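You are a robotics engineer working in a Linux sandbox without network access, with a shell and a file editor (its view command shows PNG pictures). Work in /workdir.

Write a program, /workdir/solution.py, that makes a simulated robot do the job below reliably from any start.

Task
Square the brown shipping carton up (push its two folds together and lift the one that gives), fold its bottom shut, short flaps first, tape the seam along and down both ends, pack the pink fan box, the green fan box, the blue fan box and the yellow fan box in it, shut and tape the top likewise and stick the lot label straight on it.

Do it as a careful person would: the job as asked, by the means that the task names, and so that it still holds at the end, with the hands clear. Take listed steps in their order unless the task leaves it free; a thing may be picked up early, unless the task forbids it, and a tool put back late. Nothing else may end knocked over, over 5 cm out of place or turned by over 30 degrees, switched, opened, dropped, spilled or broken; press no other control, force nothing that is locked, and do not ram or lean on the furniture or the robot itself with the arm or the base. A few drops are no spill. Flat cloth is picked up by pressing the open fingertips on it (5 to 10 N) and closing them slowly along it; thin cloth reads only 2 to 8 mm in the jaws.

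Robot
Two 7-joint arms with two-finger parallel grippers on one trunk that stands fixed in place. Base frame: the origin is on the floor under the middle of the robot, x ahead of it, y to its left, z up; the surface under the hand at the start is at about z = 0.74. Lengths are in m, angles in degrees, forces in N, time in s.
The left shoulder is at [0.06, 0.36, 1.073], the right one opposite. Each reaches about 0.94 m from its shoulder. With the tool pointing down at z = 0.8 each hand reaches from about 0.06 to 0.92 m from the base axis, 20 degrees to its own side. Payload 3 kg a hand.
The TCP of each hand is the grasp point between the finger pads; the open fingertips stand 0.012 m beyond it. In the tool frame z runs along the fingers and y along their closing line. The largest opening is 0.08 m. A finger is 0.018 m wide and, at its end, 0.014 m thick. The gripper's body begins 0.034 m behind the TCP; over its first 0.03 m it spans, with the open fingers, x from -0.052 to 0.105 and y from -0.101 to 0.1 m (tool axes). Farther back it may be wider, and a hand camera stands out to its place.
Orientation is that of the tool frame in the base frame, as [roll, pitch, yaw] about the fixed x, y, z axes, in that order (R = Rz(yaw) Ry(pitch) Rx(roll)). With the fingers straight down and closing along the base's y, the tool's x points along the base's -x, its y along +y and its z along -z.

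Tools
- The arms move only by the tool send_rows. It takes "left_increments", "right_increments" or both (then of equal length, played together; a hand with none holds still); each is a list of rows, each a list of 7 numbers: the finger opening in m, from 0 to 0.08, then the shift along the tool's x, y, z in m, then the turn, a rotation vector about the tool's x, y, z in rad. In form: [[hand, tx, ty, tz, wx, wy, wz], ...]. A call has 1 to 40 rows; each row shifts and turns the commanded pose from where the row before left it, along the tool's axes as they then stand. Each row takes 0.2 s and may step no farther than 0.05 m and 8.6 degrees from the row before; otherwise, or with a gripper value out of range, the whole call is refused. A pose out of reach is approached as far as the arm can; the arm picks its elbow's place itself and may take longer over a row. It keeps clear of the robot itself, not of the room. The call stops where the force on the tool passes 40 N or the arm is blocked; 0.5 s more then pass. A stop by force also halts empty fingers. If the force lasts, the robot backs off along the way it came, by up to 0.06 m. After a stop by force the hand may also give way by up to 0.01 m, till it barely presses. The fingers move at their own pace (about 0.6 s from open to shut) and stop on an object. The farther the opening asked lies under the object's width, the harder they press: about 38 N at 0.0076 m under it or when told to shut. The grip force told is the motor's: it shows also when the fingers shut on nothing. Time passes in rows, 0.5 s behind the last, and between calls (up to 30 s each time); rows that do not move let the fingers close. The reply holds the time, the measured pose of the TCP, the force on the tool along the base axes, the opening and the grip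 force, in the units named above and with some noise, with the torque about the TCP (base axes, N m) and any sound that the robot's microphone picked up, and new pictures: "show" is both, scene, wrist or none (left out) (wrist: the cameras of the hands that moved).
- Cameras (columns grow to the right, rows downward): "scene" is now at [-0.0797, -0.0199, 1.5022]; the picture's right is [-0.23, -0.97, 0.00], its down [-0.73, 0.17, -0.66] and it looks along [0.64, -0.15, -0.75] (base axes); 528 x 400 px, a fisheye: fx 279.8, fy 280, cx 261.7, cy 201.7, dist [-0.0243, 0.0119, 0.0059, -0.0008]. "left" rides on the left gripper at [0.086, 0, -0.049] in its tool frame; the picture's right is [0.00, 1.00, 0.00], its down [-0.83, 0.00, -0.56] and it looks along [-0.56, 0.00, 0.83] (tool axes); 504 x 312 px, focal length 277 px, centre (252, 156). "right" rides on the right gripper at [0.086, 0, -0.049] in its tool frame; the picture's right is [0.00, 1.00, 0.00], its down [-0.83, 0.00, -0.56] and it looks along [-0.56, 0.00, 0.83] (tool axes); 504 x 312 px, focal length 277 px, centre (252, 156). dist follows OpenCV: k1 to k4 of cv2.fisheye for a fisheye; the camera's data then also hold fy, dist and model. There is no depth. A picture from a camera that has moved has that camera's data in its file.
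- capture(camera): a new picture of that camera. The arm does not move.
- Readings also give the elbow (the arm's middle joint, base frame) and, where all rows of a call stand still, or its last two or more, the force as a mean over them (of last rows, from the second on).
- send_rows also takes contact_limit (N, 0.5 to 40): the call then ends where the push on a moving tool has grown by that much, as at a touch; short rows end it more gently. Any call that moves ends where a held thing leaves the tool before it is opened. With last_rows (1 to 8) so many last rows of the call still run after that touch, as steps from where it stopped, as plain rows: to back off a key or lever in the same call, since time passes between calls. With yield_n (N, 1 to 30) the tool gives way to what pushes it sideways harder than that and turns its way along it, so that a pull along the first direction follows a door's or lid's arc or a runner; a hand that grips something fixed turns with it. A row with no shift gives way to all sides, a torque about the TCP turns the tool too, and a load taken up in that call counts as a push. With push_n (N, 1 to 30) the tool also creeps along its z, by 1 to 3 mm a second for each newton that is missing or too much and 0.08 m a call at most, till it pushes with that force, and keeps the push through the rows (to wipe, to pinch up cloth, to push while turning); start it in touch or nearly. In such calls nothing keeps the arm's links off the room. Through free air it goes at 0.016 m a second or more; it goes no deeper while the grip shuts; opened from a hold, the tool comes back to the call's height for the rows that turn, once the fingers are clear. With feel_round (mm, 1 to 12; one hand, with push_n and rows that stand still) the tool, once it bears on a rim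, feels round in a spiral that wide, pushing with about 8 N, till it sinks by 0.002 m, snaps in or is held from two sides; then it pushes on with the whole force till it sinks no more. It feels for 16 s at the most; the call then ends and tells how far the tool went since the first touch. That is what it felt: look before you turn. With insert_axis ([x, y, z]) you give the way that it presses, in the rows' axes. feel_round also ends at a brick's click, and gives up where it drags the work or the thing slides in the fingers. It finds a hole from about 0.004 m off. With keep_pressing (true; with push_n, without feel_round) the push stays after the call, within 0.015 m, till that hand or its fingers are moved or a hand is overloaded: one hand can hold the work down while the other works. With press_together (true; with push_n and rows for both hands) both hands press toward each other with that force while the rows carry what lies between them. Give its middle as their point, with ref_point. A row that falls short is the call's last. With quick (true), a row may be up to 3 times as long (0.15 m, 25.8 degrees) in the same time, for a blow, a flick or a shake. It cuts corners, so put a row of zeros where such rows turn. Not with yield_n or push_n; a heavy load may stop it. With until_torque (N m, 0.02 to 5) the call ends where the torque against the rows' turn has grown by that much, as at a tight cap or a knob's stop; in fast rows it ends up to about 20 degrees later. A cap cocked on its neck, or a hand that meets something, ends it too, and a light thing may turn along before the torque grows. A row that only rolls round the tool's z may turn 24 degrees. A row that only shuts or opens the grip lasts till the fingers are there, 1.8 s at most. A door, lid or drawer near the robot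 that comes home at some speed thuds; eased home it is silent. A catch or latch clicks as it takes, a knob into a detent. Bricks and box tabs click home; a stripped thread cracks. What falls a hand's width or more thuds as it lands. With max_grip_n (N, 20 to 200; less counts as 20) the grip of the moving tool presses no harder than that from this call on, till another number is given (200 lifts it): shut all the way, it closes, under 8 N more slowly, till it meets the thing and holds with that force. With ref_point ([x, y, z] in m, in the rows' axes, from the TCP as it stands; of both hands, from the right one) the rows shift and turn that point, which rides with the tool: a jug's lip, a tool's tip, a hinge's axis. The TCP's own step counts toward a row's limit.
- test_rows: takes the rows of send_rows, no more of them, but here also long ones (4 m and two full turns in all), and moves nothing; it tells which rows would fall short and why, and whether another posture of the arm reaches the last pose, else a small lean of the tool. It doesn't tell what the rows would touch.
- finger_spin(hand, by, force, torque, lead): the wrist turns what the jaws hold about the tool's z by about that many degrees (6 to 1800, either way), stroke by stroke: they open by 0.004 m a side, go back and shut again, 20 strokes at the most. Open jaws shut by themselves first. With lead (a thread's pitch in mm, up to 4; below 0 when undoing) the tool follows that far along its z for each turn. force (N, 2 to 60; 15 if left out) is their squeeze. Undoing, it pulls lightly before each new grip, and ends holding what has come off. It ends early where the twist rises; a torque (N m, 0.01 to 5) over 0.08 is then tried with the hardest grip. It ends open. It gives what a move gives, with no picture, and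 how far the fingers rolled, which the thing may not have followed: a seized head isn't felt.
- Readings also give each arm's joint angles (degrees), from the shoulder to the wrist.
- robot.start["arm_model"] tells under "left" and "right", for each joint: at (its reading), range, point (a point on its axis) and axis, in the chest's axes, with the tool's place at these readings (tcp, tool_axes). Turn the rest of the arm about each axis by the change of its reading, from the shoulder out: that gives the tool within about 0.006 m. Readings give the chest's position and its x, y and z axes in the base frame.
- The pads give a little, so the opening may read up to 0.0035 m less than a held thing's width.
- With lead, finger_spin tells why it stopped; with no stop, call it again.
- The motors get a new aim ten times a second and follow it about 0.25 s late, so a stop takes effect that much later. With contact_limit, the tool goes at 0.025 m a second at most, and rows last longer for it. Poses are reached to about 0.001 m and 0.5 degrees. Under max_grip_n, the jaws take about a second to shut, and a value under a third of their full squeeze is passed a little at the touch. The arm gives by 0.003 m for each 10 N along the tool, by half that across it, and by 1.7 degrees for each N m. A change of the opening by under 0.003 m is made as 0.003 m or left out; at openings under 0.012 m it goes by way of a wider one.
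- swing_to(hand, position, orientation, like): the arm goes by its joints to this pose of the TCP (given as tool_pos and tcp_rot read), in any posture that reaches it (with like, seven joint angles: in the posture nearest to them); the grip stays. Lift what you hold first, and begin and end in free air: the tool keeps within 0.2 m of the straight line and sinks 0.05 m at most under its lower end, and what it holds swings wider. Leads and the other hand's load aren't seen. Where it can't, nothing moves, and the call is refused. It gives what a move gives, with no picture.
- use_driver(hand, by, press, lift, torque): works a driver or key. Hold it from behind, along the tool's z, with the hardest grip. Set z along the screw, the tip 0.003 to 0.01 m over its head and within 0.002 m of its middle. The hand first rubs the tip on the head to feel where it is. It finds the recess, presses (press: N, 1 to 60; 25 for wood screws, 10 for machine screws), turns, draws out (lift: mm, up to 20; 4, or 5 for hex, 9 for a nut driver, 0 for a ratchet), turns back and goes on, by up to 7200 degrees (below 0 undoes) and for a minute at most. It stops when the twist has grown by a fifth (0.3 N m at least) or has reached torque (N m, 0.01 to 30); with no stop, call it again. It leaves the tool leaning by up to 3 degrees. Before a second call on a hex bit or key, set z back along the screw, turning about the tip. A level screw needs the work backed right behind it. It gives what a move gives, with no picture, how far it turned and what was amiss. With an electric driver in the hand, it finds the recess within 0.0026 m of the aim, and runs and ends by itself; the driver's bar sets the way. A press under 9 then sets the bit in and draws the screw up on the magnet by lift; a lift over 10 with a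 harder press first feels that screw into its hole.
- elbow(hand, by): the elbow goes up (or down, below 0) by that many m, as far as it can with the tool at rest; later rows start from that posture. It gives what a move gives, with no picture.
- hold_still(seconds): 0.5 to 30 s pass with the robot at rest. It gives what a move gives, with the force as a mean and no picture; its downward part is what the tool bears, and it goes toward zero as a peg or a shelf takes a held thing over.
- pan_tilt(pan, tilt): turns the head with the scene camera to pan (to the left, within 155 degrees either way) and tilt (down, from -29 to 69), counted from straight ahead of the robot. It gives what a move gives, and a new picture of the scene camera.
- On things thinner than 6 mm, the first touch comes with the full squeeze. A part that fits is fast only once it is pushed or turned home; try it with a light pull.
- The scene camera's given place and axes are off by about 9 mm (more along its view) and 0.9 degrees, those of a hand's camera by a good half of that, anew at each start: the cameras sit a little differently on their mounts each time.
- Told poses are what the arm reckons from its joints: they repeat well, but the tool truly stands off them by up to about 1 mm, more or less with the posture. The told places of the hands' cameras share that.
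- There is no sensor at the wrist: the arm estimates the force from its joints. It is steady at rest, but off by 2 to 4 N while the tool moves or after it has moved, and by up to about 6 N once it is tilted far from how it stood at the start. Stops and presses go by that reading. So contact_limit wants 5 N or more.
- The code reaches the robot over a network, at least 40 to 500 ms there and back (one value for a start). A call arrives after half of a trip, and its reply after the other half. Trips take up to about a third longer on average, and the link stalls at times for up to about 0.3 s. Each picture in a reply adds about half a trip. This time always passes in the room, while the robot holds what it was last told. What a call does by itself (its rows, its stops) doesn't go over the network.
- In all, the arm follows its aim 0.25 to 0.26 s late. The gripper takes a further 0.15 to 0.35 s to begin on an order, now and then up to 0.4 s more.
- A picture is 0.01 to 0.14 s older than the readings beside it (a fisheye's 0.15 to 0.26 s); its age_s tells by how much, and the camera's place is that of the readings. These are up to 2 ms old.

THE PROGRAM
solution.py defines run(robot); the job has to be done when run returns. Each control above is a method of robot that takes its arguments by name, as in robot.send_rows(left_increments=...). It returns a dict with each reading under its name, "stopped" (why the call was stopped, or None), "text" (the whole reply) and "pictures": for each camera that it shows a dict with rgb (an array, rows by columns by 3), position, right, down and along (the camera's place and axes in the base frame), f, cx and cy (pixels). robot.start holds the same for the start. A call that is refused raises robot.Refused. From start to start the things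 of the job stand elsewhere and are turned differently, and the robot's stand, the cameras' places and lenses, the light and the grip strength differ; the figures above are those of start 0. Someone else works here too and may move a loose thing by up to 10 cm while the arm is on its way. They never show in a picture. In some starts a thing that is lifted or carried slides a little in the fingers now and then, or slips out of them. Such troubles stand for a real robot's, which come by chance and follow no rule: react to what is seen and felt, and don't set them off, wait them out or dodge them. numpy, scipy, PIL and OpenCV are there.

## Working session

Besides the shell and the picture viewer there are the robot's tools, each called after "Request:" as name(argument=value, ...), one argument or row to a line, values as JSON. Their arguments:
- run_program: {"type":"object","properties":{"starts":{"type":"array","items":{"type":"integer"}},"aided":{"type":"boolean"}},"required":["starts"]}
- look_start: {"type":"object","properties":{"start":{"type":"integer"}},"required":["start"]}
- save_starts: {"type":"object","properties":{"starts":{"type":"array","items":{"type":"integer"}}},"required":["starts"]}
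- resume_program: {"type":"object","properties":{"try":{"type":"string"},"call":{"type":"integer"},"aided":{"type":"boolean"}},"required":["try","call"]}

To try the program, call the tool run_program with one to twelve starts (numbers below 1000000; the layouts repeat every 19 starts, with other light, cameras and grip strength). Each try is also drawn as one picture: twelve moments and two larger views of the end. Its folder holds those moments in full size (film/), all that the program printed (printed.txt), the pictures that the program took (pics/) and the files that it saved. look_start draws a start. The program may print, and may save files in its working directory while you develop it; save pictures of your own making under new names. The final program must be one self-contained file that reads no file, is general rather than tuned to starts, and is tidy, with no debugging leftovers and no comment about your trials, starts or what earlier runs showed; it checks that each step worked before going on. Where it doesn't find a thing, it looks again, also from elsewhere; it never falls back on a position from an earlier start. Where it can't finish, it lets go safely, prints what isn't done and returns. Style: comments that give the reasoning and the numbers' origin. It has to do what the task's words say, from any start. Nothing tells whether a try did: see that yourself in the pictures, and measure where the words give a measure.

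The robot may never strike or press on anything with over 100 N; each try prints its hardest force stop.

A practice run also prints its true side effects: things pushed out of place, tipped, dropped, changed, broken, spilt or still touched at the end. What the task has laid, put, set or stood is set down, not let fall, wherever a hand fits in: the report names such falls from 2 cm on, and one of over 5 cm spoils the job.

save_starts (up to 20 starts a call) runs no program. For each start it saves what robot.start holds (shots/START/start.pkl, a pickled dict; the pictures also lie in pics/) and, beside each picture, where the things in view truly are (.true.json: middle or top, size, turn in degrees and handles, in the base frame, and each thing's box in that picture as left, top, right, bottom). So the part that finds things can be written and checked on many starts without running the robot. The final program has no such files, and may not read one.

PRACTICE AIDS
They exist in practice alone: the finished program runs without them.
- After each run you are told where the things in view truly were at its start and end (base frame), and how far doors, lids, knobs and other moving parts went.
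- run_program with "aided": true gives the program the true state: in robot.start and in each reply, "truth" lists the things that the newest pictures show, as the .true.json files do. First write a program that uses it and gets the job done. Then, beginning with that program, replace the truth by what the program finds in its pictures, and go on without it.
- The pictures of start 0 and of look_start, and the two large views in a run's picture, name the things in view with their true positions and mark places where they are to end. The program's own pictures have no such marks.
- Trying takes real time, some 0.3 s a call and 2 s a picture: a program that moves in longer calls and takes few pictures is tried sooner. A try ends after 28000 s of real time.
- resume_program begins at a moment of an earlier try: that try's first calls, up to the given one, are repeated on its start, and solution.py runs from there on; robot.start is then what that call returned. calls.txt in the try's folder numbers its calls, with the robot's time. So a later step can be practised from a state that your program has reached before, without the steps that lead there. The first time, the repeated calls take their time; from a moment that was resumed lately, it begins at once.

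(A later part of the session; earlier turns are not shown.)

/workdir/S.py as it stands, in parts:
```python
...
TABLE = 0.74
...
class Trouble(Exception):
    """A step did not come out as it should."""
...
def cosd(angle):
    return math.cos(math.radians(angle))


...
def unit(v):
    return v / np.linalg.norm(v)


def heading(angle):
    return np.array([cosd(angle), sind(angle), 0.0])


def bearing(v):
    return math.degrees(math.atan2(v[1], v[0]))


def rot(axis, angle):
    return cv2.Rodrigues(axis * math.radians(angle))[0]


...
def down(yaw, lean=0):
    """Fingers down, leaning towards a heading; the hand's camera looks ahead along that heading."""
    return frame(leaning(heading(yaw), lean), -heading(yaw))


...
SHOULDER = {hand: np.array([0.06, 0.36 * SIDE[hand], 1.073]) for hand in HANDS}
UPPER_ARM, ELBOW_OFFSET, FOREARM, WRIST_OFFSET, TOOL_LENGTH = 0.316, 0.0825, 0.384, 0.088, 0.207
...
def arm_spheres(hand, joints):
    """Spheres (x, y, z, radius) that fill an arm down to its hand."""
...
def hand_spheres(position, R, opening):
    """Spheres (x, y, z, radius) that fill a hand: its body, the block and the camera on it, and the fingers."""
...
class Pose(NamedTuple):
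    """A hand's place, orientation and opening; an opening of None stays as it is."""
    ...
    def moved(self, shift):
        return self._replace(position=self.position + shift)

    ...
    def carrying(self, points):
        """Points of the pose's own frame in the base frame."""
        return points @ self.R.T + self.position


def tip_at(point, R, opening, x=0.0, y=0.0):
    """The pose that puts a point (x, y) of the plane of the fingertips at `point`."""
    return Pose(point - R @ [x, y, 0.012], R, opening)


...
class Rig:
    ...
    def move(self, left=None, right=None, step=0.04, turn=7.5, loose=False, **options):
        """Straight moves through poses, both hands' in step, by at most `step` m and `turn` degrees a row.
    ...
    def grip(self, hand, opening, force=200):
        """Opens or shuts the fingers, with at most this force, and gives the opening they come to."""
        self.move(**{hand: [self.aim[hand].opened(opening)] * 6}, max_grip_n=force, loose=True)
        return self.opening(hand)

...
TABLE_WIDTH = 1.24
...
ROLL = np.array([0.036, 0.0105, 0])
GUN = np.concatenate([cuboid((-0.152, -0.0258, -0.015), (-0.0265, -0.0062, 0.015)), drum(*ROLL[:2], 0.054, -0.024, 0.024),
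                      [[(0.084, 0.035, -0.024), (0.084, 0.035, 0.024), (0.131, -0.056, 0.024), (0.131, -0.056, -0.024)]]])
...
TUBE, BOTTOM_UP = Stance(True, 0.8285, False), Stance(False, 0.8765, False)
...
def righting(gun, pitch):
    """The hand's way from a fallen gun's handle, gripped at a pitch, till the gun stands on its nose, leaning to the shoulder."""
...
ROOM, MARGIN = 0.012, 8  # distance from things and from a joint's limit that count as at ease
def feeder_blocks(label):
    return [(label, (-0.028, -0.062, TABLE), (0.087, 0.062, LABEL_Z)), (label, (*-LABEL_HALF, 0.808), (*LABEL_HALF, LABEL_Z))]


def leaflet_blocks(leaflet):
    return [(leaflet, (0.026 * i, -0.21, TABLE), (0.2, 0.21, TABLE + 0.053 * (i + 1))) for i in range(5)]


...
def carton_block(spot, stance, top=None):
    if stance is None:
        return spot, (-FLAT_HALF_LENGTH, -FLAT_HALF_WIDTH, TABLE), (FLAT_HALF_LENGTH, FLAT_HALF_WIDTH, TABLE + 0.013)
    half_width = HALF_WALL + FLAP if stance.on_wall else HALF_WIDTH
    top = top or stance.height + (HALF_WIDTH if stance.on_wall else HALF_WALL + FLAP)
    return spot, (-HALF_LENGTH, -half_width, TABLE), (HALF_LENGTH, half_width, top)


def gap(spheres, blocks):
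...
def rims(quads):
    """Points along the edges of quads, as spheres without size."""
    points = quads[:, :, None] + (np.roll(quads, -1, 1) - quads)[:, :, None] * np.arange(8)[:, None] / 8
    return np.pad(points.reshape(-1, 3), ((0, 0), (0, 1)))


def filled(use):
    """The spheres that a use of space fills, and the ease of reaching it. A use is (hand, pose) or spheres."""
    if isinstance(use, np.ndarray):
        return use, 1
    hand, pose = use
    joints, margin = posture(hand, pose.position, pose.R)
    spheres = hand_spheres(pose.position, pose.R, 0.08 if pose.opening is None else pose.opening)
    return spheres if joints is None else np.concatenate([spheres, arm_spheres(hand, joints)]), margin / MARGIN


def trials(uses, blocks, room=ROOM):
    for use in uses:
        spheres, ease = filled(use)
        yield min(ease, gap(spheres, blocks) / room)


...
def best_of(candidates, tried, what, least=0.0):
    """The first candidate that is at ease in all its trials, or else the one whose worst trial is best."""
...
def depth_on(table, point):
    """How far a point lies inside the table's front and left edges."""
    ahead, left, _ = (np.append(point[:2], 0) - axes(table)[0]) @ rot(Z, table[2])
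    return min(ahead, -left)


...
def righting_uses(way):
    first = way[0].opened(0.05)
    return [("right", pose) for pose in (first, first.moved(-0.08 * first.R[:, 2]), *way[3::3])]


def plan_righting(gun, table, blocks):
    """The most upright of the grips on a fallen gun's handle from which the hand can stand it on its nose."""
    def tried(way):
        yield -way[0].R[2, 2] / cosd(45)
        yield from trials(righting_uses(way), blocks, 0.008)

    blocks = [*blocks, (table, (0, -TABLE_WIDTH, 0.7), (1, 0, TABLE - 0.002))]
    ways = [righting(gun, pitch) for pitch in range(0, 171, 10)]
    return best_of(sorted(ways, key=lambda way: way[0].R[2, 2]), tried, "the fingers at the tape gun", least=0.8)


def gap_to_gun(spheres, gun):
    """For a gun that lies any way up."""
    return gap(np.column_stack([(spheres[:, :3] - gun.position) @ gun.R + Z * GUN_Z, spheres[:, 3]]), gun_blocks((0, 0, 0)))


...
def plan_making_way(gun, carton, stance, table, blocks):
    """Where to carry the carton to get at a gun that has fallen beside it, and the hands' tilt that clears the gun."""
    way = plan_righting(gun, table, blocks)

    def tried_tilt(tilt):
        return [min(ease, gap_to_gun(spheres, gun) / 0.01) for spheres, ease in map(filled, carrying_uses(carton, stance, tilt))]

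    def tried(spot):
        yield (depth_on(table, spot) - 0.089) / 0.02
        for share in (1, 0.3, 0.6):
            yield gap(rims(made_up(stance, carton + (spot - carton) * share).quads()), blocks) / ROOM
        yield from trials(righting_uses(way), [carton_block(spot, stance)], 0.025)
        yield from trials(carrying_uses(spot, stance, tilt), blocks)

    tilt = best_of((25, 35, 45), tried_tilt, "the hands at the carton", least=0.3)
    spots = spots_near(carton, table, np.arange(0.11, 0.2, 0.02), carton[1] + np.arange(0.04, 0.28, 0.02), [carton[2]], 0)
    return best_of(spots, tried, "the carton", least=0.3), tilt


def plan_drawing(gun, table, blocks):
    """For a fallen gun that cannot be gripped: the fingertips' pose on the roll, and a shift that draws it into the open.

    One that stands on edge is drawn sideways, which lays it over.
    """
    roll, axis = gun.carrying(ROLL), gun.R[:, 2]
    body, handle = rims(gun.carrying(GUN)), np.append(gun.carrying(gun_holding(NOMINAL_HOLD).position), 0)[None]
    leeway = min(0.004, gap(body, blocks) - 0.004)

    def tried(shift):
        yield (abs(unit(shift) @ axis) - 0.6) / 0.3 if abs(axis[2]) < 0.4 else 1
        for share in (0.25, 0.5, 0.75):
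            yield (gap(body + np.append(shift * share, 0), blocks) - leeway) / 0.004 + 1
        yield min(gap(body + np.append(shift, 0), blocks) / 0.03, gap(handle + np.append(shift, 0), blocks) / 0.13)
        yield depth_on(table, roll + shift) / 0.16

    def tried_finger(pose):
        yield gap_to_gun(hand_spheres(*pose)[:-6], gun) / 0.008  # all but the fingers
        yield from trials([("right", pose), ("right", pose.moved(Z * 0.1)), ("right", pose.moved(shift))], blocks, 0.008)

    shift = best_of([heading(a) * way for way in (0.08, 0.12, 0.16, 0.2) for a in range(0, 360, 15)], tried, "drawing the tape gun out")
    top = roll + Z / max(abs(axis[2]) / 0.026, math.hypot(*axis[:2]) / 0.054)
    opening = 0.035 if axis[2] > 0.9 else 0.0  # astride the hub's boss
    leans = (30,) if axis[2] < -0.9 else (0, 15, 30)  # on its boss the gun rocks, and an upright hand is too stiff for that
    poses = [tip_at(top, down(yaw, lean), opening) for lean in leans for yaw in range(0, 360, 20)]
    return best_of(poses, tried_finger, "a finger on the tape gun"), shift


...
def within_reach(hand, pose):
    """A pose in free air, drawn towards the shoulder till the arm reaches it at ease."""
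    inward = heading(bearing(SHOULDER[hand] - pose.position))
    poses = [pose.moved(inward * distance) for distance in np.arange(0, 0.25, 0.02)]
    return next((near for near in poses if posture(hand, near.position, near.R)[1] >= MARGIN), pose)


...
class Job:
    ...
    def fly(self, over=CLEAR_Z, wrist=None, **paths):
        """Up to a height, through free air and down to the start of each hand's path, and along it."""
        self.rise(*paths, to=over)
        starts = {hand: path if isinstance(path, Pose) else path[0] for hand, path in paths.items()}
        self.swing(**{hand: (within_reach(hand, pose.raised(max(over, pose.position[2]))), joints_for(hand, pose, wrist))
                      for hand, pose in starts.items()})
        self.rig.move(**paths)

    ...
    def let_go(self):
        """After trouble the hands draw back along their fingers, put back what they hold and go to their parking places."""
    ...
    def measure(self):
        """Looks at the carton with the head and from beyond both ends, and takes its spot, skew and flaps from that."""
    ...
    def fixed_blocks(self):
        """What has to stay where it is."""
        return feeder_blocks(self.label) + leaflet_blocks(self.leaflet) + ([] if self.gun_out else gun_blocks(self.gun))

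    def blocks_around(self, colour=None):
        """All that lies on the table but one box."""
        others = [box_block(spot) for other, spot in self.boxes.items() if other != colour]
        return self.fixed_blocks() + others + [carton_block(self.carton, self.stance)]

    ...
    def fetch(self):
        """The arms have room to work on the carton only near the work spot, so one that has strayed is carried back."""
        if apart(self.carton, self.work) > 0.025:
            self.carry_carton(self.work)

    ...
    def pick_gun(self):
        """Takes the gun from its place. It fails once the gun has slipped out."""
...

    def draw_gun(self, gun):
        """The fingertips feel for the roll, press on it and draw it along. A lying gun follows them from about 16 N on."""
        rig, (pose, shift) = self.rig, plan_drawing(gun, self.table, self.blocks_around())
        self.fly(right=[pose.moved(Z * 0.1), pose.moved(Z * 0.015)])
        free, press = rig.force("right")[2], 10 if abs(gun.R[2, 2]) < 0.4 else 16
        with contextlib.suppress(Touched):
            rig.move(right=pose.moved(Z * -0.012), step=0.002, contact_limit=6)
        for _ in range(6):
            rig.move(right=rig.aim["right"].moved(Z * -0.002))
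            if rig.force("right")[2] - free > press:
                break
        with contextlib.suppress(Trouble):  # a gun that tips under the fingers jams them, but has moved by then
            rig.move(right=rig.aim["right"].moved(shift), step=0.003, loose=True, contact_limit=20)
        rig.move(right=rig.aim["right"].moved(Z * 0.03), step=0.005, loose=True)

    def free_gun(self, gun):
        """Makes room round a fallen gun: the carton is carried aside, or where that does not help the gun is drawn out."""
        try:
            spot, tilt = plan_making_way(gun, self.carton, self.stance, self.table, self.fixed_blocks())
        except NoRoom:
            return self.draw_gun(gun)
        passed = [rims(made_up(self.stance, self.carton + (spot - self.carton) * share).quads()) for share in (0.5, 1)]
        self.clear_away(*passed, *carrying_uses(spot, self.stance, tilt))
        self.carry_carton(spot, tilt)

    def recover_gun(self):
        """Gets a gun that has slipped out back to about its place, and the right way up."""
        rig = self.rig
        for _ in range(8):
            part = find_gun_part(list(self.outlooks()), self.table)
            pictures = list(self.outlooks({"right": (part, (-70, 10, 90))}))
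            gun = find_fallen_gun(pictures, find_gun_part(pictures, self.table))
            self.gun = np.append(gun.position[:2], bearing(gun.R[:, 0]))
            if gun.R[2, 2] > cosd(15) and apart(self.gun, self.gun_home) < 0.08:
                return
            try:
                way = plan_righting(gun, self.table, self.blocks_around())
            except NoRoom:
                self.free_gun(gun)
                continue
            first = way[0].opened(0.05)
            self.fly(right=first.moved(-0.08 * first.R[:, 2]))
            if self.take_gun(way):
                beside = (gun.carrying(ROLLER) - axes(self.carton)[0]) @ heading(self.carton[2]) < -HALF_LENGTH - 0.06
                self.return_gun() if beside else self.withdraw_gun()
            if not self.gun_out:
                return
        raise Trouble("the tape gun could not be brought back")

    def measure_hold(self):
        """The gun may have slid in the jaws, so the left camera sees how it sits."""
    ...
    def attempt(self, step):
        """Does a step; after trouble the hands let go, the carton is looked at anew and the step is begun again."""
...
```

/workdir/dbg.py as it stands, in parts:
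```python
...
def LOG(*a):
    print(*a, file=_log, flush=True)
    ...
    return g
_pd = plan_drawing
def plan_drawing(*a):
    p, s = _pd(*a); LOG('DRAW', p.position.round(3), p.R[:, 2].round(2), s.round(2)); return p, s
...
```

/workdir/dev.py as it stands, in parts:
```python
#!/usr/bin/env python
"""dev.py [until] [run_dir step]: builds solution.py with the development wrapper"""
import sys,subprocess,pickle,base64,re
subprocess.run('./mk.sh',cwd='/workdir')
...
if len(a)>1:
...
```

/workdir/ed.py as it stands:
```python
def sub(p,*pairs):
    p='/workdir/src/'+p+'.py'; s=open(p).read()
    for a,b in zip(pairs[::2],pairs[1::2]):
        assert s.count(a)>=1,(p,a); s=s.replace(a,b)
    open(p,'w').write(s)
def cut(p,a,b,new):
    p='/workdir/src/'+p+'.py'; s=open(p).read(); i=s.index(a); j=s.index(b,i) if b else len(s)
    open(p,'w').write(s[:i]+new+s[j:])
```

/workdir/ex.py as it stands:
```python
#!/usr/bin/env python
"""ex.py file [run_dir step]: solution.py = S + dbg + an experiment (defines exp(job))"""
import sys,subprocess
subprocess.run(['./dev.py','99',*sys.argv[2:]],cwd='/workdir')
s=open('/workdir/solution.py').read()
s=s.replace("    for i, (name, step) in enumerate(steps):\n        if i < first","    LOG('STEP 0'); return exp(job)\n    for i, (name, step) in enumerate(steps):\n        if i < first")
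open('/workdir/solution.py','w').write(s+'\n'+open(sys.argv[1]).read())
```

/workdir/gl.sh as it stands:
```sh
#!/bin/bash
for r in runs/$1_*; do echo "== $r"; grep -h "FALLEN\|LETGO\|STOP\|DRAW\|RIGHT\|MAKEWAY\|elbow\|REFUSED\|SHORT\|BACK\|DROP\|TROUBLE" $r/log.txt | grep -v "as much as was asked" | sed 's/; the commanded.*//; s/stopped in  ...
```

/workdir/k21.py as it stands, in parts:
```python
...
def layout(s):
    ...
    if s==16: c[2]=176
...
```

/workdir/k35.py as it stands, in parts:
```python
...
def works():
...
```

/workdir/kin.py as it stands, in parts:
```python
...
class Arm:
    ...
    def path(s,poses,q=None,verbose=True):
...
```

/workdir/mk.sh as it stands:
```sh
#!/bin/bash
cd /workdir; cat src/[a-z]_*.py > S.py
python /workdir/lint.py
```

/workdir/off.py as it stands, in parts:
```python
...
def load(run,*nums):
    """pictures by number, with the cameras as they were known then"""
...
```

```bash
cd /workdir && for r in 115_start41 116_start55; do head -12 runs/$r/log.txt | cut -c1-200; done; awk '$1>=166 && $1<=170' runs/115_start41/calls.txt
```

```text
STEP 0
LETGO NoneType: None []
  410.7 swing park>fly:1553 L [0.4  0.4  1.14] F[-1  0  0] o0.080 J[ -6 -40   0 145   0  75 -56]   
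  411.7 send_ park>fly:1555 L [0.4  0.4  1.14] F[-1  0  0] o0.080 J[ -6 -40   0 145   0  75 -56]   
  413.6 swing park>fly:1553 R [ 0.36 -0.58  1.16] F[-1  1 -5] o0.022 J[-32 -34  -4 138  -2  76 -74]   
  415.2 send_ park>fly:1555 R [ 0.36 -0.58  1.16] F[ 0  3 -2] o0.080 J[-32 -34  -4 138  -2  76 -74] thud, thud  
  418.1 swing measure>fly:1553 L [ 0.507 -0.012  1.145] F[-2  0  1] o0.080 J[ 52   2 -15 107   8  68 -66] thud  
  420.5 swing measure>fly:1553 R [ 0.439 -0.384  1.146] F[1 0 1] o0.080 J[-10 -33   2 140  10  73 -91]   
  421.6 send_ measure>fly:1555 L [ 0.509 -0.011  1.146] F[-1 -1  0] o0.080 J[ 52   2 -15 106   8  69 -66] R [ 0.44  -0.383  1.146] F[ 2 -1 -1] o0.080 J[-10 -33   3 140  10  73 -90]   
FIT card ['p000_s', 'p001_l', 'p002_r'] [ 0.4724 -0.198  79.5574  1.7862 85.9496 47.7136 95.0908 48.7905] m0.78 n627 | true [0.387, -0.18, 0.876] -100.0 90 bbf=47.2 bw=91.7 fbf=46.4 lbf=92.0 ltf=0.0 l
  425.6 swing park>fly:1553 L [0.399 0.4   1.139] F[-1 -2 -1] o0.080 J[ -6 -40   0 145   0  75 -56]   
  428.0 swing park>fly:1553 R [ 0.361 -0.579  1.16 ] F[-1  1  0] o0.080 J[-32 -34  -3 138  -2  76 -74]   
STEP 0
LETGO NoneType: None []
  1095.6 swing park>fly:1553 L [0.4  0.4  1.14] F[ 0 -2  0] o0.080 J[ -6 -40   0 145   0  74 -56]   
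  1096.3 send_ park>fly:1555 L [0.4  0.4  1.14] F[ 0 -2  0] o0.080 J[ -6 -40   0 145   0  74 -56]   
  1098.1 swing park>fly:1553 R [ 0.36 -0.58  1.16] F[-1  1 -4] o0.022 J[-33 -34  -3 138  -2  76 -75]   
  1099.4 send_ park>fly:1555 R [ 0.36 -0.58  1.16] F[ 1  2 -2] o0.080 J[-32 -34  -3 138  -2  76 -74] thud  
  1102.3 swing measure>fly:1553 L [0.573 0.001 1.146] F[ 1 -2  1] o0.080 J[ 21  10  13  95   6  72 -75]   
  1104.6 swing measure>fly:1553 R [ 0.466 -0.363  1.146] F[1 1 0] o0.080 J[ -7 -29   3 137  10  70 -81] thud, thud  
  1106.1 send_ measure>fly:1555 L [ 0.573 -0.001  1.145] F[ 1 -1  1] o0.080 J[ 21  11  13  95   5  72 -74] R [ 0.466 -0.362  1.145] F[0 1 0] o0.080 J[ -7 -29   3 137  10  70 -81]   
FIT card ['p000_s', 'p001_l', 'p002_r'] [ 0.5196 -0.1809 73.4858 -1.6058 86.6808 47.7844 83.3593 54.1063] m0.96 n713 | true [0.605, -0.204, 0.792] -106.0 90 bbf=90.1 btf=46.3 bw=91.1 ftf=52.3 lbf=89.8
  1108.9 swing park>fly:1553 L [0.4  0.4  1.14] F[ 0 -1  0] o0.080 J[ -6 -40  -1 145   0  74 -57]   
  1110.4 swing park>fly:1553 R [ 0.36 -0.58  1.16] F[0 2 0] o0.080 J[-32 -34  -3 138  -2  76 -75]   
166 403.5 s send_rows
167 403.8 s capture
168 406.5 s send_rows
169 408.0 s send_rows
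170 410.7 s swing_to
```

```bash
cd /workdir && cat > x75.py <<'E'
def exp(job):
    rig = job.rig
    job.measure()
    for side, ahead in DROPS:
        LOG('DROP', side, ahead)
        try:
            job.fetch()
            job.pick_gun()
            job.measure_hold()
            p = rig.aim['right']; nose = np.array([job.work[0] + 0.16, job.work[1] - 0.29, 0.79])
            R = rot(heading(35), -side) @ rot(heading(125), ahead)
            rig.move(right=Pose(nose + R @ (p.position - nose), R @ p.R, 0.0), step=0.02)
            rig.grip('right', 0.06)
            job.put_back = None
        except Trouble as t: LOG('T', t)
        try: raise Trouble('dropped on purpose')
        except Trouble: job.let_go()
        def rec():
            job.measure(); job.recover_gun(); job.measure()
        try: job.attempt(rec)
        except Trouble as t: LOG('TROUBLE', t); return
        LOG('BACK', job.gun_out, job.gun, job.gun_home, job.carton)
DROPS = ((6, 0), (12, 12), (-8, 0))
E
./ex.py x75.py 109_start41 5
```

```text
call ['146', '359.0', 's', 'send_rows'] 359.0
```

Request:
resume_program(
  try="109_start41",
  call=146,
  aided=true,
)

```text
start 41: the program ran to its end; ended at 986 s after 379 calls; force stops 1, the hardest at 63 N; side effects: none; picture: runs/117_start41/film.png
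truly, at the start (base frame, m): brown shipping carton middle [0.512, -0.11, 0.742], turned -93.0 degrees; pink fan box middle [0.436, 0.089, 0.759], turned 3.0 degrees; brown shipping carton inside top [0.468, -0.108, 0.828], turned -93.0 degrees; green fan box middle [0.597, 0.103, 0.759], turned -99.0 degrees; blue fan box middle [0.509, 0.209, 0.759], turned 102.0 degrees; yellow fan box middle [0.648, 0.31, 0.759], turned 150.0 degrees; lot label middle [0.684, 0.078, 0.815], turned -84.0 degrees; brown shipping carton front top flap middle [0.606, -0.115, 0.742], turned to 0.0 degrees (shut 90.0, open 0.0); brown shipping carton left top flap middle [0.604, -0.079, 0.749], turned to 0.0 degrees (shut 90.0, open 0.0); brown shipping carton back top flap middle [0.598, -0.284, 0.752], turned to 0.0 degrees (shut 90.0, open 0.0); brown shipping carton left wall middle [0.514, -0.075, 0.749], turned to 2.0 degrees (shut 90.0, open 0.0); brown shipping carton back wall middle [0.504, -0.28, 0.752], turned to 178.0 degrees (shut 90.0, open 0.0); brown shipping carton front bottom flap middle [0.418, -0.106, 0.742], turned to 0.0 degrees (shut 90.0, open 0.0); brown shipping carton left bottom flap middle [0.424, -0.071, 0.749], turned to 0.0 degrees (shut 90.0, open 0.0); brown shipping carton back bottom flap middle [0.41, -0.275, 0.752], turned to 0.0 degrees (shut 90.0, open 0.0); label feeder middle [0.71, 0.081, 0.777], turned -84.0 degrees
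truly, at the end (base frame, m): brown shipping carton middle [0.387, -0.184, 0.876], turned -101.0 degrees; pink fan box middle [0.39, 0.171, 0.759], turned 90.0 degrees; brown shipping carton inside top [0.473, -0.2, 0.921], turned -101.0 degrees; green fan box middle [0.591, 0.254, 0.759], turned -97.0 degrees; blue fan box middle [0.509, 0.209, 0.759], turned 102.0 degrees; yellow fan box middle [0.652, 0.321, 0.759], turned 144.0 degrees; lot label middle [0.684, 0.078, 0.815], turned -84.0 degrees; brown shipping carton right wall middle [0.45, -0.32, 0.876], turned to 89.8 degrees (shut 90.0, open 0.0); brown shipping carton right bottom flap middle [0.458, -0.278, 0.922], turned to 91.4 degrees (shut 90.0, open 0.0); red tape gun middle [0.458, -0.522, 0.769], turned -27.0 degrees; brown shipping carton front bottom flap middle [0.418, -0.19, 0.957], turned to 46.7 degrees (shut 90.0, open 0.0)
truly, parts that move: brown shipping carton front top flap turns from 90 (shut) to 0 (open) degrees: 0 at the start, 0 to 1.2 on the way, 0.4 at the end; brown shipping carton left top flap turns from 90 (shut) to 0 (open) degrees: 0 at the start, 0 to 0 on the way, 0 at the end; brown shipping carton back top flap turns from 90 (shut) to 0 (open) degrees: 0 at the start, 0 to 2.9 on the way, 2.1 at the end; brown shipping carton left wall turns from 90 (shut) to 0 (open) degrees: 2 at the start, 2 to 90.4 on the way, 89.8 at the end; brown shipping carton back wall turns from 90 (shut) to 0 (open) degrees: 178 at the start, 89.6 to 178 on the way, 90.2 at the end; brown shipping carton front bottom flap turns from 90 (shut) to 0 (open) degrees: 0 at the start, 0 to 80.2 on the way, 46.7 at the end; brown shipping carton left bottom flap turns from 90 (shut) to 0 (open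) degrees: 0 at the start, 0 to 92.1 on the way, 92 at the end; brown shipping carton back bottom flap turns from 90 (shut) to 0 (open) degrees: 0 at the start, 0 to 80.2 on the way, 46.7 at the end
Trying again because a move ended early (right hand out of reach, approached as far as the arm can).
Trying again because a move ended early (right hand out of reach, approached as far as the arm can).
Trying again because a move ended early (right hand out of reach, approached as far as the arm can).
```

```bash
cd /workdir && ./gl.sh 117 170 50
```

```text
== runs/117_start41
DROP 6 0
LETGO <run_path>.Trouble: dropped on purpose []
FALLEN ['p018_scene'] [ 0.483 -0.467  0.794] z [ 0.1   0.99 -0.  ] | true [0.479, -0.467, 0.789] -5.0 90
DRAW [ 0.52  -0.471  0.863] [ 0.  0. -1.] [-0.04 -0.07  0.  ]
FALLEN ['p029_scene'] [ 0.45  -0.522  0.769] z [-0.01  0.    1.  ] | true [0.45, -0.522, 0.769] -27.0 0
DRAW [ 0.487 -0.529  0.807] [ 0.  0. -1.] [0.08 0.   0.  ]
  610.6 free_gun>draw_gun:2062 R [ 0.498 -0.53   0.806] F[0 0 2] o0.035 J[-18  18  -3 143   3  19 -22]   STOP row 6 : passed its limit at 63 N 
FALLEN ['p040_scene'] [ 0.459 -0.522  0.767] z [-0.01  0.    1.  ] | true [0.458, -0.522, 0.769] -27.0 0
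RIGHT [ 0.339 -0.481  0.765] [ 0.31 -0.16 -0.94] [-0.83  0.42 -0.35]
  690.7 recover_gun>fly:1555 R [ 0.315 -0.468  1.041] F[-1  0  2] o0.050 J[-75 -99  50 174  65  87 -42]    SHORT right hand out of reach, approached as far as the arm can
LETGO <run_path>.FellShort: a move ended early (right hand out of reach, approached as far as the arm can) ['rec:2539', 'recover_gun:2091', 'fly:1555']
FALLEN ['p057_scene'] [ 0.46  -0.524  0.766] z [ 0.02 -0.01  1.  ] | true [0.458, -0.522, 0.769] -27.0 0
RIGHT [ 0.341 -0.482  0.769] [ 0.29 -0.15 -0.95] [-0.84  0.43 -0.32]
  786.6 recover_gun>fly:1555 R [ 0.319 -0.471  1.022] F[2 1 0] o0.050 J[-77 -99  55 174  69  89 -44]    SHORT right hand out of reach, approached as far as the arm can ro
LETGO <run_path>.FellShort: a move ended early (right hand out of reach, approached as far as the arm can) ['rec:2539', 'recover_gun:2091', 'fly:1555']
FALLEN ['p074_scene'] [ 0.459 -0.522  0.769] z [-0.02 -0.04  1.  ] | true [0.458, -0.522, 0.769] -27.0 0
RIGHT [ 0.339 -0.481  0.768] [ 0.32 -0.12 -0.94] [-0.83  0.44 -0.34]
  882.5 recover_gun>fly:1555 R [ 0.314 -0.471  1.035] F[ 1 -2  1] o0.050 J[-79 -99  51 174  68  91 -45]    SHORT right hand out of reach, approached as far as the arm can
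LETGO <run_path>.FellShort: a move ended early (right hand out of reach, approached as far as the arm can) ['rec:2539', 'recover_gun:2091', 'fly:1555']
FALLEN ['p091_scene'] [ 0.459 -0.522  0.767] z [0. 0. 1.] | true [0.458, -0.522, 0.769] -27.0 0
RIGHT [ 0.339 -0.481  0.767] [ 0.3  -0.16 -0.94] [-0.84  0.43 -0.34]
  979.5 recover_gun>fly:1555 R [ 0.315 -0.469  1.036] F[-1 -2  2] o0.050 J[-76 -99  51 174  66  88 -43]    SHORT right hand out of reach, approached as far as the arm can
LETGO <run_path>.FellShort: a move ended early (right hand out of reach, approached as far as the arm can) ['rec:2539', 'recover_gun:2091', 'fly:1555']
TROUBLE a move ended early (right hand out of reach, approached as far as the arm can)
```

```bash
cd /workdir && python3 - <<'E'
from ed import *
cut('f_plan','def plan_drawing(gun',None,'''def plan_shove(gun, table, blocks):
    """For a fallen gun that cannot be gripped: the open fingers' pose beside its roll, and their way that pushes it free.

    One that stands on edge is pushed sideways at the top, which lays it over.
    """
    roll, body = gun.carrying(ROLL), rims(gun.carrying(GUN))
    standing, leeway = roll[2] > 0.783, min(0.004, gap(body, blocks) - 0.004)
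    tip = np.append(roll[:2], roll[2] + 0.025 if standing else TABLE + 0.018)

    def beside(angle, yaw, lean):
        poses = [tip_at(tip - heading(angle) * out, down(angle + yaw, lean), 0.035) for out in np.arange(0.04, 0.22, 0.01)]
        return next((pose for pose in poses if min(gap_to_gun(hand_spheres(*pose.moved(Z * up)), gun) for up in (0, 0.04)) > 0.01), poses[-1])

    def tried(candidate):
        pose, shift = candidate
        yield depth_on(table, roll + shift) / 0.1
        for share in (1, 0.25, 0.5, 0.75):
            yield (gap(body + np.append(shift * share, 0), blocks) - leeway) / 0.004 + 1
        yield from trials([("right", pose.moved(way)) for way in (0, Z * 0.1, shift * 1.3)], blocks, 0.008)
        if standing:
            yield (abs(unit(shift) @ gun.R[:, 2]) - 0.6) / 0.3
        else:
            yield max(min(righting_trials(way, table, blocks)) for way in rightings(gun.moved(shift))[:5])

    starts = [(beside(angle, *hand), angle) for hand in itertools.product((0, 180), (0, 25, -25)) for angle in range(0, 360, 20)]
    candidates = [(pose, heading(angle) * way) for way in (0.05, 0.1, 0.15) for pose, angle in starts]
    pose, shift = best_of(candidates, tried, "the fingers at the tape gun")
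    return pose, shift + unit(shift) * 0.02
''')
cut('f_plan','def plan_righting(gun','def gap_to_gun','''def rightings(gun):
    """The ways to stand a fallen gun on its nose, the most upright grip first."""
    return sorted((righting(gun, pitch) for pitch in range(0, 171, 10)), key=lambda way: way[0].R[2, 2])


def righting_trials(way, table, blocks):
    yield -way[0].R[2, 2] / cosd(45)
    yield from trials(righting_uses(way), [*blocks, (table, (0, -TABLE_WIDTH, 0.7), (1, 0, TABLE - 0.002))], 0.008)


def plan_righting(gun, table, blocks):
    return best_of(rightings(gun), partial(righting_trials, table=table, blocks=blocks), "the fingers at the tape gun", least=0.8)


''')
cut('g_job','    def draw_gun(self, gun):','    def free_gun','''    def shove_gun(self, gun):
        rig, (pose, shift) = self.rig, plan_shove(gun, self.table, self.blocks_around())
        self.fly(right=pose.moved(Z * 0.06))
        with contextlib.suppress(Touched):
            rig.move(right=pose, step=0.005, contact_limit=10)
            rig.move(right=pose.moved(shift), step=0.005, contact_limit=15)
        rig.move(right=rig.aim["right"].moved(-0.015 * unit(shift)), step=0.005)

''')
sub('g_job','return self.draw_gun(gun)','return self.shove_gun(gun)','the gun is drawn out','the gun is shoved',
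'''    """A pose in free air, drawn towards the shoulder till the arm reaches it at ease."""
    inward = heading(bearing(SHOULDER[hand] - pose.position))
    poses = [pose.moved(inward * distance) for distance in np.arange(0, 0.25, 0.02)]
''','''    """A pose in free air, moved towards the shoulder or away from it till the arm reaches it at ease."""
    inward = heading(bearing(SHOULDER[hand] - pose.position)) * np.sign(math.dist(SHOULDER[hand][:2], pose.position[:2]) - 0.38)
    poses = [pose.moved(inward * distance) for distance in np.arange(0, 0.25, 0.02)]
''')
E
sed -i 's/_pd = plan_drawing/_pd = plan_shove/; s/def plan_drawing(\*a):/def plan_shove(*a):/' dbg.py; ./mk.sh; cat > k81.py <<'E'
from k35 import *
import time
W=works(); rng=np.random.default_rng(1)
from collections import Counter
stance=BOTTOM_UP; res=Counter()
for s,w in W.items():
    tb,c,g,l,lf,B=layout(s); blocks=feeder_blocks(l)+leaflet_blocks(lf); row=''; tm=0
    for k in range(8):
        for _ in range(200):
            kind=k%4; R=rot(Z,rng.uniform(-70,70))@[rot(Y,-4)@rot(X,180),np.eye(3),rot(Y,-10)@rot(X,-90),rot(Y,-10)@rot(X,-90)][kind]
            p=np.array([w[0]+rng.uniform(-0.02,0.25),w[1]-rng.uniform(0.15,0.48),0.768 if kind<2 else 0.802]); gun=Pose(p,R)
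            body=rims(gun.carrying(GUN))
            if 0<gap(body,blocks+[carton_block(w,stance)]) and depth_on(tb,p)>0.08: break
        else: continue
        t=time.process_time()
        try: plan_righting(gun,tb,blocks+[carton_block(w,stance)]); r='R'
        except NoRoom:
            try: spot,tilt=plan_making_way(gun,w,stance,tb,blocks); r='M'
            except NoRoom as e:
                try: pose,sh=plan_shove(gun,tb,blocks+[carton_block(w,stance)]); r='S%d'%round(np.linalg.norm(sh)*100)
                except NoRoom: r='x%s%d'%(p.round(2)[:2],bearing(R[:,0]))
        res[r[0],kind>1]+=1; row+=' '+r; tm=max(tm,time.process_time()-t)
    print(s,row,round(tm,1))
print(res)
E
python3 k81.py; python3 - <<'E'
import sys; sys.path.insert(0,'/workdir')
from S import *
g=Pose(np.array([0,0,0.8]),rot(Y,-10)@rot(X,-90)); print(g.carrying(ROLL), g.carrying(np.array([-0.0915,-0.0172,0])), g.carrying(GUN).reshape(-1,3).min(0))
E
```

```text
0  M R S7 S7 R R S7 S7 0.4
1  R R S7 S7 R R S7 S7 0.4
2  R R S7 S7 R R S7 S7 0.6
3  R R S7 S7 R M S7 S7 0.4
4  R M S7 S7 R R S7 S7 0.4
5  R R S7 S7 M M S7 S7 1.9
6  R R S7 S7 M x[ 0.81 -0.42]0 S7 S7 1.5
7  R R S7 S7 R M S7 S7 1.4
8  M R x[ 0.58 -0.39]30 S7 R R S7 S7 1.6
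9  M M x[ 0.48 -0.38]-16 S7 R M x[ 0.59 -0.38]52 S7 1.6
10  M R S7 S7 R R S7 S7 0.4
11  M R S7 S7 R R S7 S7 1.2
12  R M S7 S7 R M x[ 0.59 -0.36]17 S7 1.5
13  M R S7 S7 R M x[ 0.55 -0.36]15 S7 1.6
14  M M S7 S7 M R S7 S7 0.5
15  R R S7 S7 R M S7 S7 1.6
16  R R S7 S7 R R S7 S7 0.4
17  R R S7 S7 R R S7 x[ 0.61 -0.34]34 1.6
18  R R S7 S7 M R S7 S7 0.4
Counter({('S', True): 70, ('R', False): 53, ('M', False): 22, ('x', True): 6, ('x', False): 1})
[3.72763850e-02 6.42939570e-19 7.95910853e-01] [-9.30966581e-02 -1.05319625e-18  8.01049885e-01] [-0.1541709  -0.024       0.74211634]
```

```bash
cd /workdir && python3 - <<'E'
from ed import *
sub('f_plan','itertools.product((0, 180), (0, 25, -25))','itertools.product((0, 180), (0, 25, -25, 50, -50))')
E
./mk.sh; python3 k81.py | grep x\\\|Counter
```

```text
6  R R S7 S7 M x[ 0.81 -0.42]0 S7 S7 2.6
8  M R x[ 0.58 -0.39]30 S7 R R S7 S7 2.7
9  M M x[ 0.48 -0.38]-16 S7 R M x[ 0.59 -0.38]52 S7 2.7
12  R M S7 S7 R M x[ 0.59 -0.36]17 S7 2.5
13  M R S7 S7 R M x[ 0.55 -0.36]15 S7 2.5
17  R R S7 S7 R R S7 x[ 0.61 -0.34]34 2.6
Counter({('S', True): 70, ('R', False): 53, ('M', False): 22, ('x', True): 6, ('x', False): 1})
```

```bash
cd /workdir && python3 - <<'E'
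from ed import *
sub('f_plan','itertools.product((0, 180), (0, 25, -25, 50, -50))','itertools.product((0, 180), (0, 25, -25))',
'''    way = plan_righting(gun, table, blocks)

''','''    uses = [rims(gun.carrying(GUN)) + [0, 0, 0, 0.08]] if on_edge(gun) else righting_uses(plan_righting(gun, table, blocks))

''','trials(righting_uses(way), [carton_block(spot, stance)], 0.025)','trials(uses, [carton_block(spot, stance)], 0.025)',
'''    standing, leeway = roll[2] > 0.783, min(0.004, gap(body, blocks) - 0.004)
    tip = np.append(roll[:2], roll[2] + 0.025 if standing else TABLE + 0.018)
''','''    leeway = min(0.004, gap(body, blocks) - 0.004)
    tip = np.append(roll[:2], roll[2] + 0.025 if on_edge(gun) else TABLE + 0.018)
''','        if standing:','        if on_edge(gun):',
'''def gap_to_gun(''','''def on_edge(gun):
    return abs(gun.R[2, 2]) < 0.5


def gap_to_gun(''')
cut('g_job','    def free_gun(self, gun):','        passed = [','''    def make_way(self, gun):
        spot, tilt = plan_making_way(gun, self.carton, self.stance, self.table, self.fixed_blocks())
''')
sub('g_job','''                self.free_gun(gun)
                continue
''','''                remedy, other = (self.shove_gun, self.make_way) if on_edge(gun) else (self.make_way, self.shove_gun)
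                try:
                    remedy(gun)
                except NoRoom:
                    other(gun)
                continue
''')
E
./mk.sh; python3 - <<'E'
s=open('/workdir/k81.py').read()
s=s.replace("try: spot,tilt=plan_making_way(gun,w,stance,tb,blocks); r='M'","try: spot,tilt=plan_making_way(gun,w,stance,tb,blocks); r='M'; on_edge(gun) and plan_shove(gun,tb,blocks+[carton_block(spot,stance)])")
open('/workdir/k81.py','w').write(s)
E
python3 k81.py | grep x\\\|Counter; ./ex.py x75.py 109_start41 5
```

```text
6  R R M M M x[ 0.81 -0.42]0 M M 1.5
Counter({('M', True): 76, ('R', False): 53, ('M', False): 22, ('x', False): 1})
call ['146', '359.0', 's', 'send_rows'] 359.0
```

Request:
resume_program(
  try="109_start41",
  call=146,
  aided=true,
)

```text
start 41: the program ran to its end; ended at 2492 s after 1161 calls; force stops 1, the hardest at 44 N; side effects: none; picture: runs/118_start41/film.png
truly, at the start (base frame, m): brown shipping carton middle [0.512, -0.11, 0.742], turned -93.0 degrees; pink fan box middle [0.436, 0.089, 0.759], turned 3.0 degrees; brown shipping carton inside top [0.468, -0.108, 0.828], turned -93.0 degrees; green fan box middle [0.597, 0.103, 0.759], turned -99.0 degrees; blue fan box middle [0.509, 0.209, 0.759], turned 102.0 degrees; yellow fan box middle [0.648, 0.31, 0.759], turned 150.0 degrees; lot label middle [0.684, 0.078, 0.815], turned -84.0 degrees; brown shipping carton front top flap middle [0.606, -0.115, 0.742], turned to 0.0 degrees (shut 90.0, open 0.0); brown shipping carton left top flap middle [0.604, -0.079, 0.749], turned to 0.0 degrees (shut 90.0, open 0.0); brown shipping carton back top flap middle [0.598, -0.284, 0.752], turned to 0.0 degrees (shut 90.0, open 0.0); brown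 shipping carton left wall middle [0.514, -0.075, 0.749], turned to 2.0 degrees (shut 90.0, open 0.0); brown shipping carton back wall middle [0.504, -0.28, 0.752], turned to 178.0 degrees (shut 90.0, open 0.0); brown shipping carton front bottom flap middle [0.418, -0.106, 0.742], turned to 0.0 degrees (shut 90.0, open 0.0); brown shipping carton left bottom flap middle [0.424, -0.071, 0.749], turned to 0.0 degrees (shut 90.0, open 0.0); brown shipping carton back bottom flap middle [0.41, -0.275, 0.752], turned to 0.0 degrees (shut 90.0, open 0.0); label feeder middle [0.71, 0.081, 0.777], turned -84.0 degrees
truly, at the end (base frame, m): brown shipping carton middle [0.383, -0.184, 0.876], turned -98.0 degrees; pink fan box middle [0.39, 0.23, 0.759], turned 90.0 degrees; green fan box middle [0.591, 0.254, 0.759], turned -97.0 degrees; blue fan box middle [0.509, 0.209, 0.759], turned 102.0 degrees; yellow fan box middle [0.652, 0.321, 0.759], turned 144.0 degrees; lot label middle [0.684, 0.078, 0.815], turned -84.0 degrees; brown shipping carton right wall middle [0.452, -0.32, 0.876], turned to 87.7 degrees (shut 90.0, open 0.0); brown shipping carton right bottom flap middle [0.459, -0.277, 0.922], turned to 91.1 degrees (shut 90.0, open 0.0); red tape gun middle [0.424, -0.5, 0.769], turned -71.0 degrees; brown shipping carton front bottom flap middle [0.414, -0.188, 0.957], turned to 46.4 degrees (shut 90.0, open 0.0)
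truly, parts that move: brown shipping carton front top flap turns from 90 (shut) to 0 (open) degrees: 0 at the start, -0.6 to 1.5 on the way, -0.6 at the end; brown shipping carton left top flap turns from 90 (shut) to 0 (open) degrees: 0 at the start, 0 to 0 on the way, 0 at the end; brown shipping carton back top flap turns from 90 (shut) to 0 (open) degrees: 0 at the start, 0 to 1.8 on the way, 1.6 at the end; brown shipping carton left wall turns from 90 (shut) to 0 (open) degrees: 2 at the start, 2 to 91.9 on the way, 87.7 at the end; brown shipping carton back wall turns from 90 (shut) to 0 (open) degrees: 178 at the start, 88.1 to 178 on the way, 92.3 at the end; brown shipping carton front bottom flap turns from 90 (shut) to 0 (open) degrees: 0 at the start, 0 to 46.7 on the way, 46.4 at the end; brown shipping carton left bottom flap turns from 90 (shut) to 0 (open) degrees: 0 at the start, 0 to 92 on the way, 91.7 at the end; brown shipping carton back bottom flap turns from 90 (shut) to 0 (open) degrees: 0 at the start, 0 to 46.7 on the way, 46.4 at the end
Trying again because a move ended early (stopped in row 16 (right hand): the force on the tool passed its limit at 44 N (the readings are from after the stop); the commanded pose is now the measured one).
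Trying again because a move ended early (right hand out of reach, approached as far as the arm can).
Trying again because a move ended early (right hand out of reach, approached as far as the arm can).
Trying again because a move ended early (right hand out of reach, approached as far as the arm can).
```

```bash
cd /workdir && ./gl.sh 118 170 50
```

```text
== runs/118_start41
DROP 6 0
LETGO <run_path>.Trouble: dropped on purpose []
FALLEN ['p018_scene'] [ 0.539 -0.339  0.766] z [ 0.04  0.04 -1.  ] | true [0.537, -0.34, 0.767] 0.0 176
RIGHT [ 0.413 -0.322  0.762] [ 0.22  0.04 -0.98] [ 0.98 -0.01  0.22]
MAKEWAY (array([ 0.468 , -0.0225, 86.7521]), 25)
  525.8 move_box>set_box_down:1739 L [0.39  0.214 0.83 ] F[-1  0  0] o0.038 J[ 27   2  -3 163   1  15 -67]   STOP row 4 (left hand): the held thing left the tool
FALLEN ['p039_scene'] [ 0.538 -0.339  0.764] z [ 0.08 -0.   -1.  ] | true [0.537, -0.34, 0.767] 0.0 176
RIGHT [ 0.413 -0.322  0.762] [ 0.25 -0.   -0.97] [0.97 0.   0.25]
BACK False [ 0.5866 -0.5375 29.4009] [ 0.582  -0.54   29.2903] [ 0.4705 -0.0214 89.1881]
DROP 12 12
LETGO <run_path>.Trouble: dropped on purpose []
FALLEN ['p067_scene'] [ 0.602 -0.476  0.825] z [ 0.71  0.71 -0.  ] | true [0.599, -0.476, 0.827] -46.0 90
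RIGHT [ 0.553 -0.427  0.93 ] [ 0.76 -0.05 -0.65] [-0.38 -0.85 -0.38]
  896.7 recover_gun>take_gun:2034 R [ 0.552 -0.426  0.931] F[-2 -2  3] o0.050 J[-102  -14   99  143  152   17 -202]   STOP row 16 : passed its limit at 44 N 
LETGO un_path>.Trouble: a move ended early (row 16 : passed its limit at 44 N 
FALLEN ['p084_scene'] [ 0.605 -0.478  0.823] z [ 0.71  0.71 -0.  ] | true [0.601, -0.477, 0.827] -47.0 90
RIGHT [ 0.555 -0.429  0.928] [ 0.76 -0.05 -0.65] [-0.38 -0.85 -0.38]
FALLEN ['p095_scene'] [ 0.543 -0.425  0.79 ] z [0.63 0.78 0.  ] | true [0.542, -0.425, 0.789] -39.0 90
DRAW [ 0.622 -0.407  0.829] [-0.32 -0.27 -0.91] [-0.05 -0.04  0.  ]
FALLEN ['p106_scene'] [ 0.486 -0.488  0.77 ] z [ 0.01 -0.02  1.  ] | true [0.486, -0.487, 0.769] -73.0 0
RIGHT [ 0.431 -0.374  0.773] [-0.01  0.02 -1.  ] [-0.31  0.95  0.02]
MAKEWAY (array([ 0.488 , -0.0785, 82.2775]), 25)
FALLEN ['p122_scene'] [ 0.486 -0.488  0.767] z [0. 0. 1.] | true [0.486, -0.487, 0.769] -73.0 0
RIGHT [ 0.431 -0.374  0.767] [ 0.  0. -1.] [-0.31  0.95  0.  ]
BACK False [ 0.585  -0.5395 29.137 ] [ 0.582  -0.54   29.2903] [ 0.4872 -0.0778 84.5587]
DROP -8 0
LETGO <run_path>.Trouble: dropped on purpose []
FALLEN ['p150_scene'] [ 0.483 -0.456  0.792] z [0.18 0.98 0.  ] | true [0.481, -0.457, 0.789] -10.0 90
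DRAW [ 0.475 -0.541  0.832] [ 0.  0. -1.] [0.04 0.06 0.  ]
FALLEN ['p161_scene'] [ 0.482 -0.454  0.791] z [ 0.26  0.97 -0.  ] | true [0.48, -0.454, 0.789] -15.0 90
DRAW [ 0.473 -0.541  0.832] [ 0.  0. -1.] [0.04 0.06 0.  ]
FALLEN ['p172_scene'] [ 0.482 -0.452  0.792] z [0.28 0.96 0.  ] | true [0.48, -0.452, 0.789] -17.0 90
DRAW [ 0.473 -0.541  0.832] [ 0.  0. -1.] [0.04 0.06 0.  ]
FALLEN ['p183_scene'] [ 0.483 -0.451  0.791] z [ 0.32  0.95 -0.04] | true [0.479, -0.451, 0.789] -19.0 90
DRAW [ 0.473 -0.541  0.83 ] [ 0.  0. -1.] [0.04 0.06 0.  ]
FALLEN ['p194_scene'] [ 0.481 -0.45   0.791] z [ 0.37  0.93 -0.04] | true [0.479, -0.45, 0.789] -22.0 90
DRAW [ 0.471 -0.541  0.832] [ 0.  0. -1.] [0.04 0.06 0.  ]
FALLEN ['p205_scene'] [ 0.481 -0.45   0.791] z [ 0.42  0.91 -0.04] | true [0.479, -0.449, 0.789] -23.0 90
DRAW [ 0.454 -0.517  0.832] [ 0.  0. -1.] [0.05 0.04 0.  ]
FALLEN ['p216_scene'] [ 0.482 -0.436  0.792] z [0.6  0.8  0.04] | true [0.479, -0.437, 0.789] -39.0 90
DRAW [ 0.625 -0.417  0.832] [-0. -0. -1.] [-0.11 -0.04  0.  ]
FALLEN ['p227_scene'] [ 0.421 -0.501  0.771] z [0.04 0.02 1.  ] | true [0.424, -0.5, 0.769] -71.0 0
DRAW [ 0.324 -0.432  0.769] [ 0.32 -0.27 -0.91] [ 0.09 -0.08  0.  ]
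  2163.6 shove_gun>fly:1564 R [ 0.37  -0.444  0.992] F[ 1 -1  0] o0.035 J[  27  -61  -47  174  -71   56 -105]    SHORT right hand out of reach, approached as far as the a
LETGO <run_path>.FellShort: a move ended early (right hand out of reach, approached as far as the arm can) ['rec:2541', 'recover_gun:2090', 'shove_gun:2061']
FALLEN ['p244_scene'] [ 0.421 -0.501  0.77 ] z [-0.    0.01  1.  ] | true [0.424, -0.5, 0.769] -71.0 0
DRAW [ 0.324 -0.432  0.769] [ 0.32 -0.27 -0.91] [ 0.09 -0.08  0.  ]
  2272.4 shove_gun>fly:1564 R [ 0.37  -0.445  0.992] F[1 0 0] o0.035 J[  27  -61  -46  174  -71   56 -105]    SHORT right hand out of reach, approached as far as the arm 
LETGO <run_path>.FellShort: a move ended early (right hand out of reach, approached as far as the arm can) ['rec:2541', 'recover_gun:2090', 'shove_gun:2061']
FALLEN ['p261_scene'] [ 0.421 -0.501  0.77 ] z [-0.    0.01  1.  ] | true [0.424, -0.5, 0.769] -71.0 0
```

```bash
cd /workdir && python3 - <<'E'
from ed import *
sub('f_plan','''    return spheres if joints is None else np.concatenate([spheres, arm_spheres(hand, joints)]), margin / MARGIN
''','''    # With the hand's back nearer than 0.29 to the shoulder's axis, the elbow folds to its limit on the way down.
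    ease = min(margin / MARGIN, (math.dist(pose.carrying(-TOOL_LENGTH * Z)[:2], SHOULDER[hand][:2]) - 0.28) / 0.02)
    return spheres if joints is None else np.concatenate([spheres, arm_spheres(hand, joints)]), ease
''')
cut('f_plan','    def beside(angle, yaw, lean):',None,'''    def beside(angle, yaw, lean):
        poses = [tip_at(tip - heading(angle) * out, down(angle + yaw, lean), 0.035) for out in np.arange(0.04, 0.22, 0.01)]
        return next((pose for pose in poses if min(gap_to_gun(hand_spheres(*pose.moved(Z * up)), gun) for up in (0, 0.04)) > 0.01), poses[-1])

    def tried(candidate):
        pose, shift, travel = candidate
        yield depth_on(table, roll + shift) / 0.1
        for share in (1, 0.25, 0.5, 0.75):
            yield (gap(body + np.append(shift * share, 0), blocks) - leeway) / 0.004 + 1
        yield from trials([("right", pose.moved(way)) for way in (0, Z * 0.1, travel)], blocks, 0.008)
        if on_edge(gun):
            yield (abs(unit(shift) @ gun.R[:, 2]) - 0.65) / 0.3
        else:
            yield max(min(righting_trials(way, table, blocks)) for way in rightings(gun.moved(shift))[:5])

    starts = [(beside(angle, *hand), heading(angle)) for hand in itertools.product((0, 180), (0, 25, -25)) for angle in range(0, 360, 20)]
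    # The fingers come down up to 0.04 short of the gun.
    candidates = [(pose, ahead * way, ahead * (way + 0.04)) for way in (0.07, 0.11, 0.15) for pose, ahead in starts]
    return best_of(candidates, tried, "the fingers at the tape gun")[::2]
''')
E
./mk.sh; python3 k81.py | grep x\\\|Counter; cp works.pkl works_old.pkl; rm works.pkl; python3 - <<'E'
import sys; sys.path.insert(0,'/workdir')
from k35 import *
W=works(); O=pickle.load(open('works_old.pkl','rb'))
print({s:(W[s].round(2),O[s].round(2)) for s in W if abs(W[s]-O[s]).max()>0.001})
E
timeout 550 python3 k30.py 2>&1 | tail -22 | cut -c1-200
```

```text
6  R R M M M x[ 0.81 -0.42]0 M M 2.2
7  R R M M R M x[ 0.74 -0.53]-59 M 2.7
Counter({('M', True): 75, ('R', False): 53, ('M', False): 22, ('x', False): 1, ('x', True): 1})
{15: (array([ 0.56, -0.2 , 70.  ]), array([ 0.56, -0.18, 70.  ]))}
Traceback (most recent call last):
  File "/workdir/k30.py", line 17, in <module>
    j.make_room(); j.stance=UPRIGHT; j.carton=j.work
    ~~~~~~~~~~~^^
  File "/workdir/S.py", line 1809, in make_room
    blocks = self.fixed_blocks()
  File "/workdir/S.py", line 1699, in fixed_blocks
    return feeder_blocks(self.label) + leaflet_blocks(self.leaflet) + ([] if self.gun_out else gun_blocks(self.gun))
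                                                                             ^^^^^^^^^^^^
AttributeError: 'Fake' object has no attribute 'gun_out'
```

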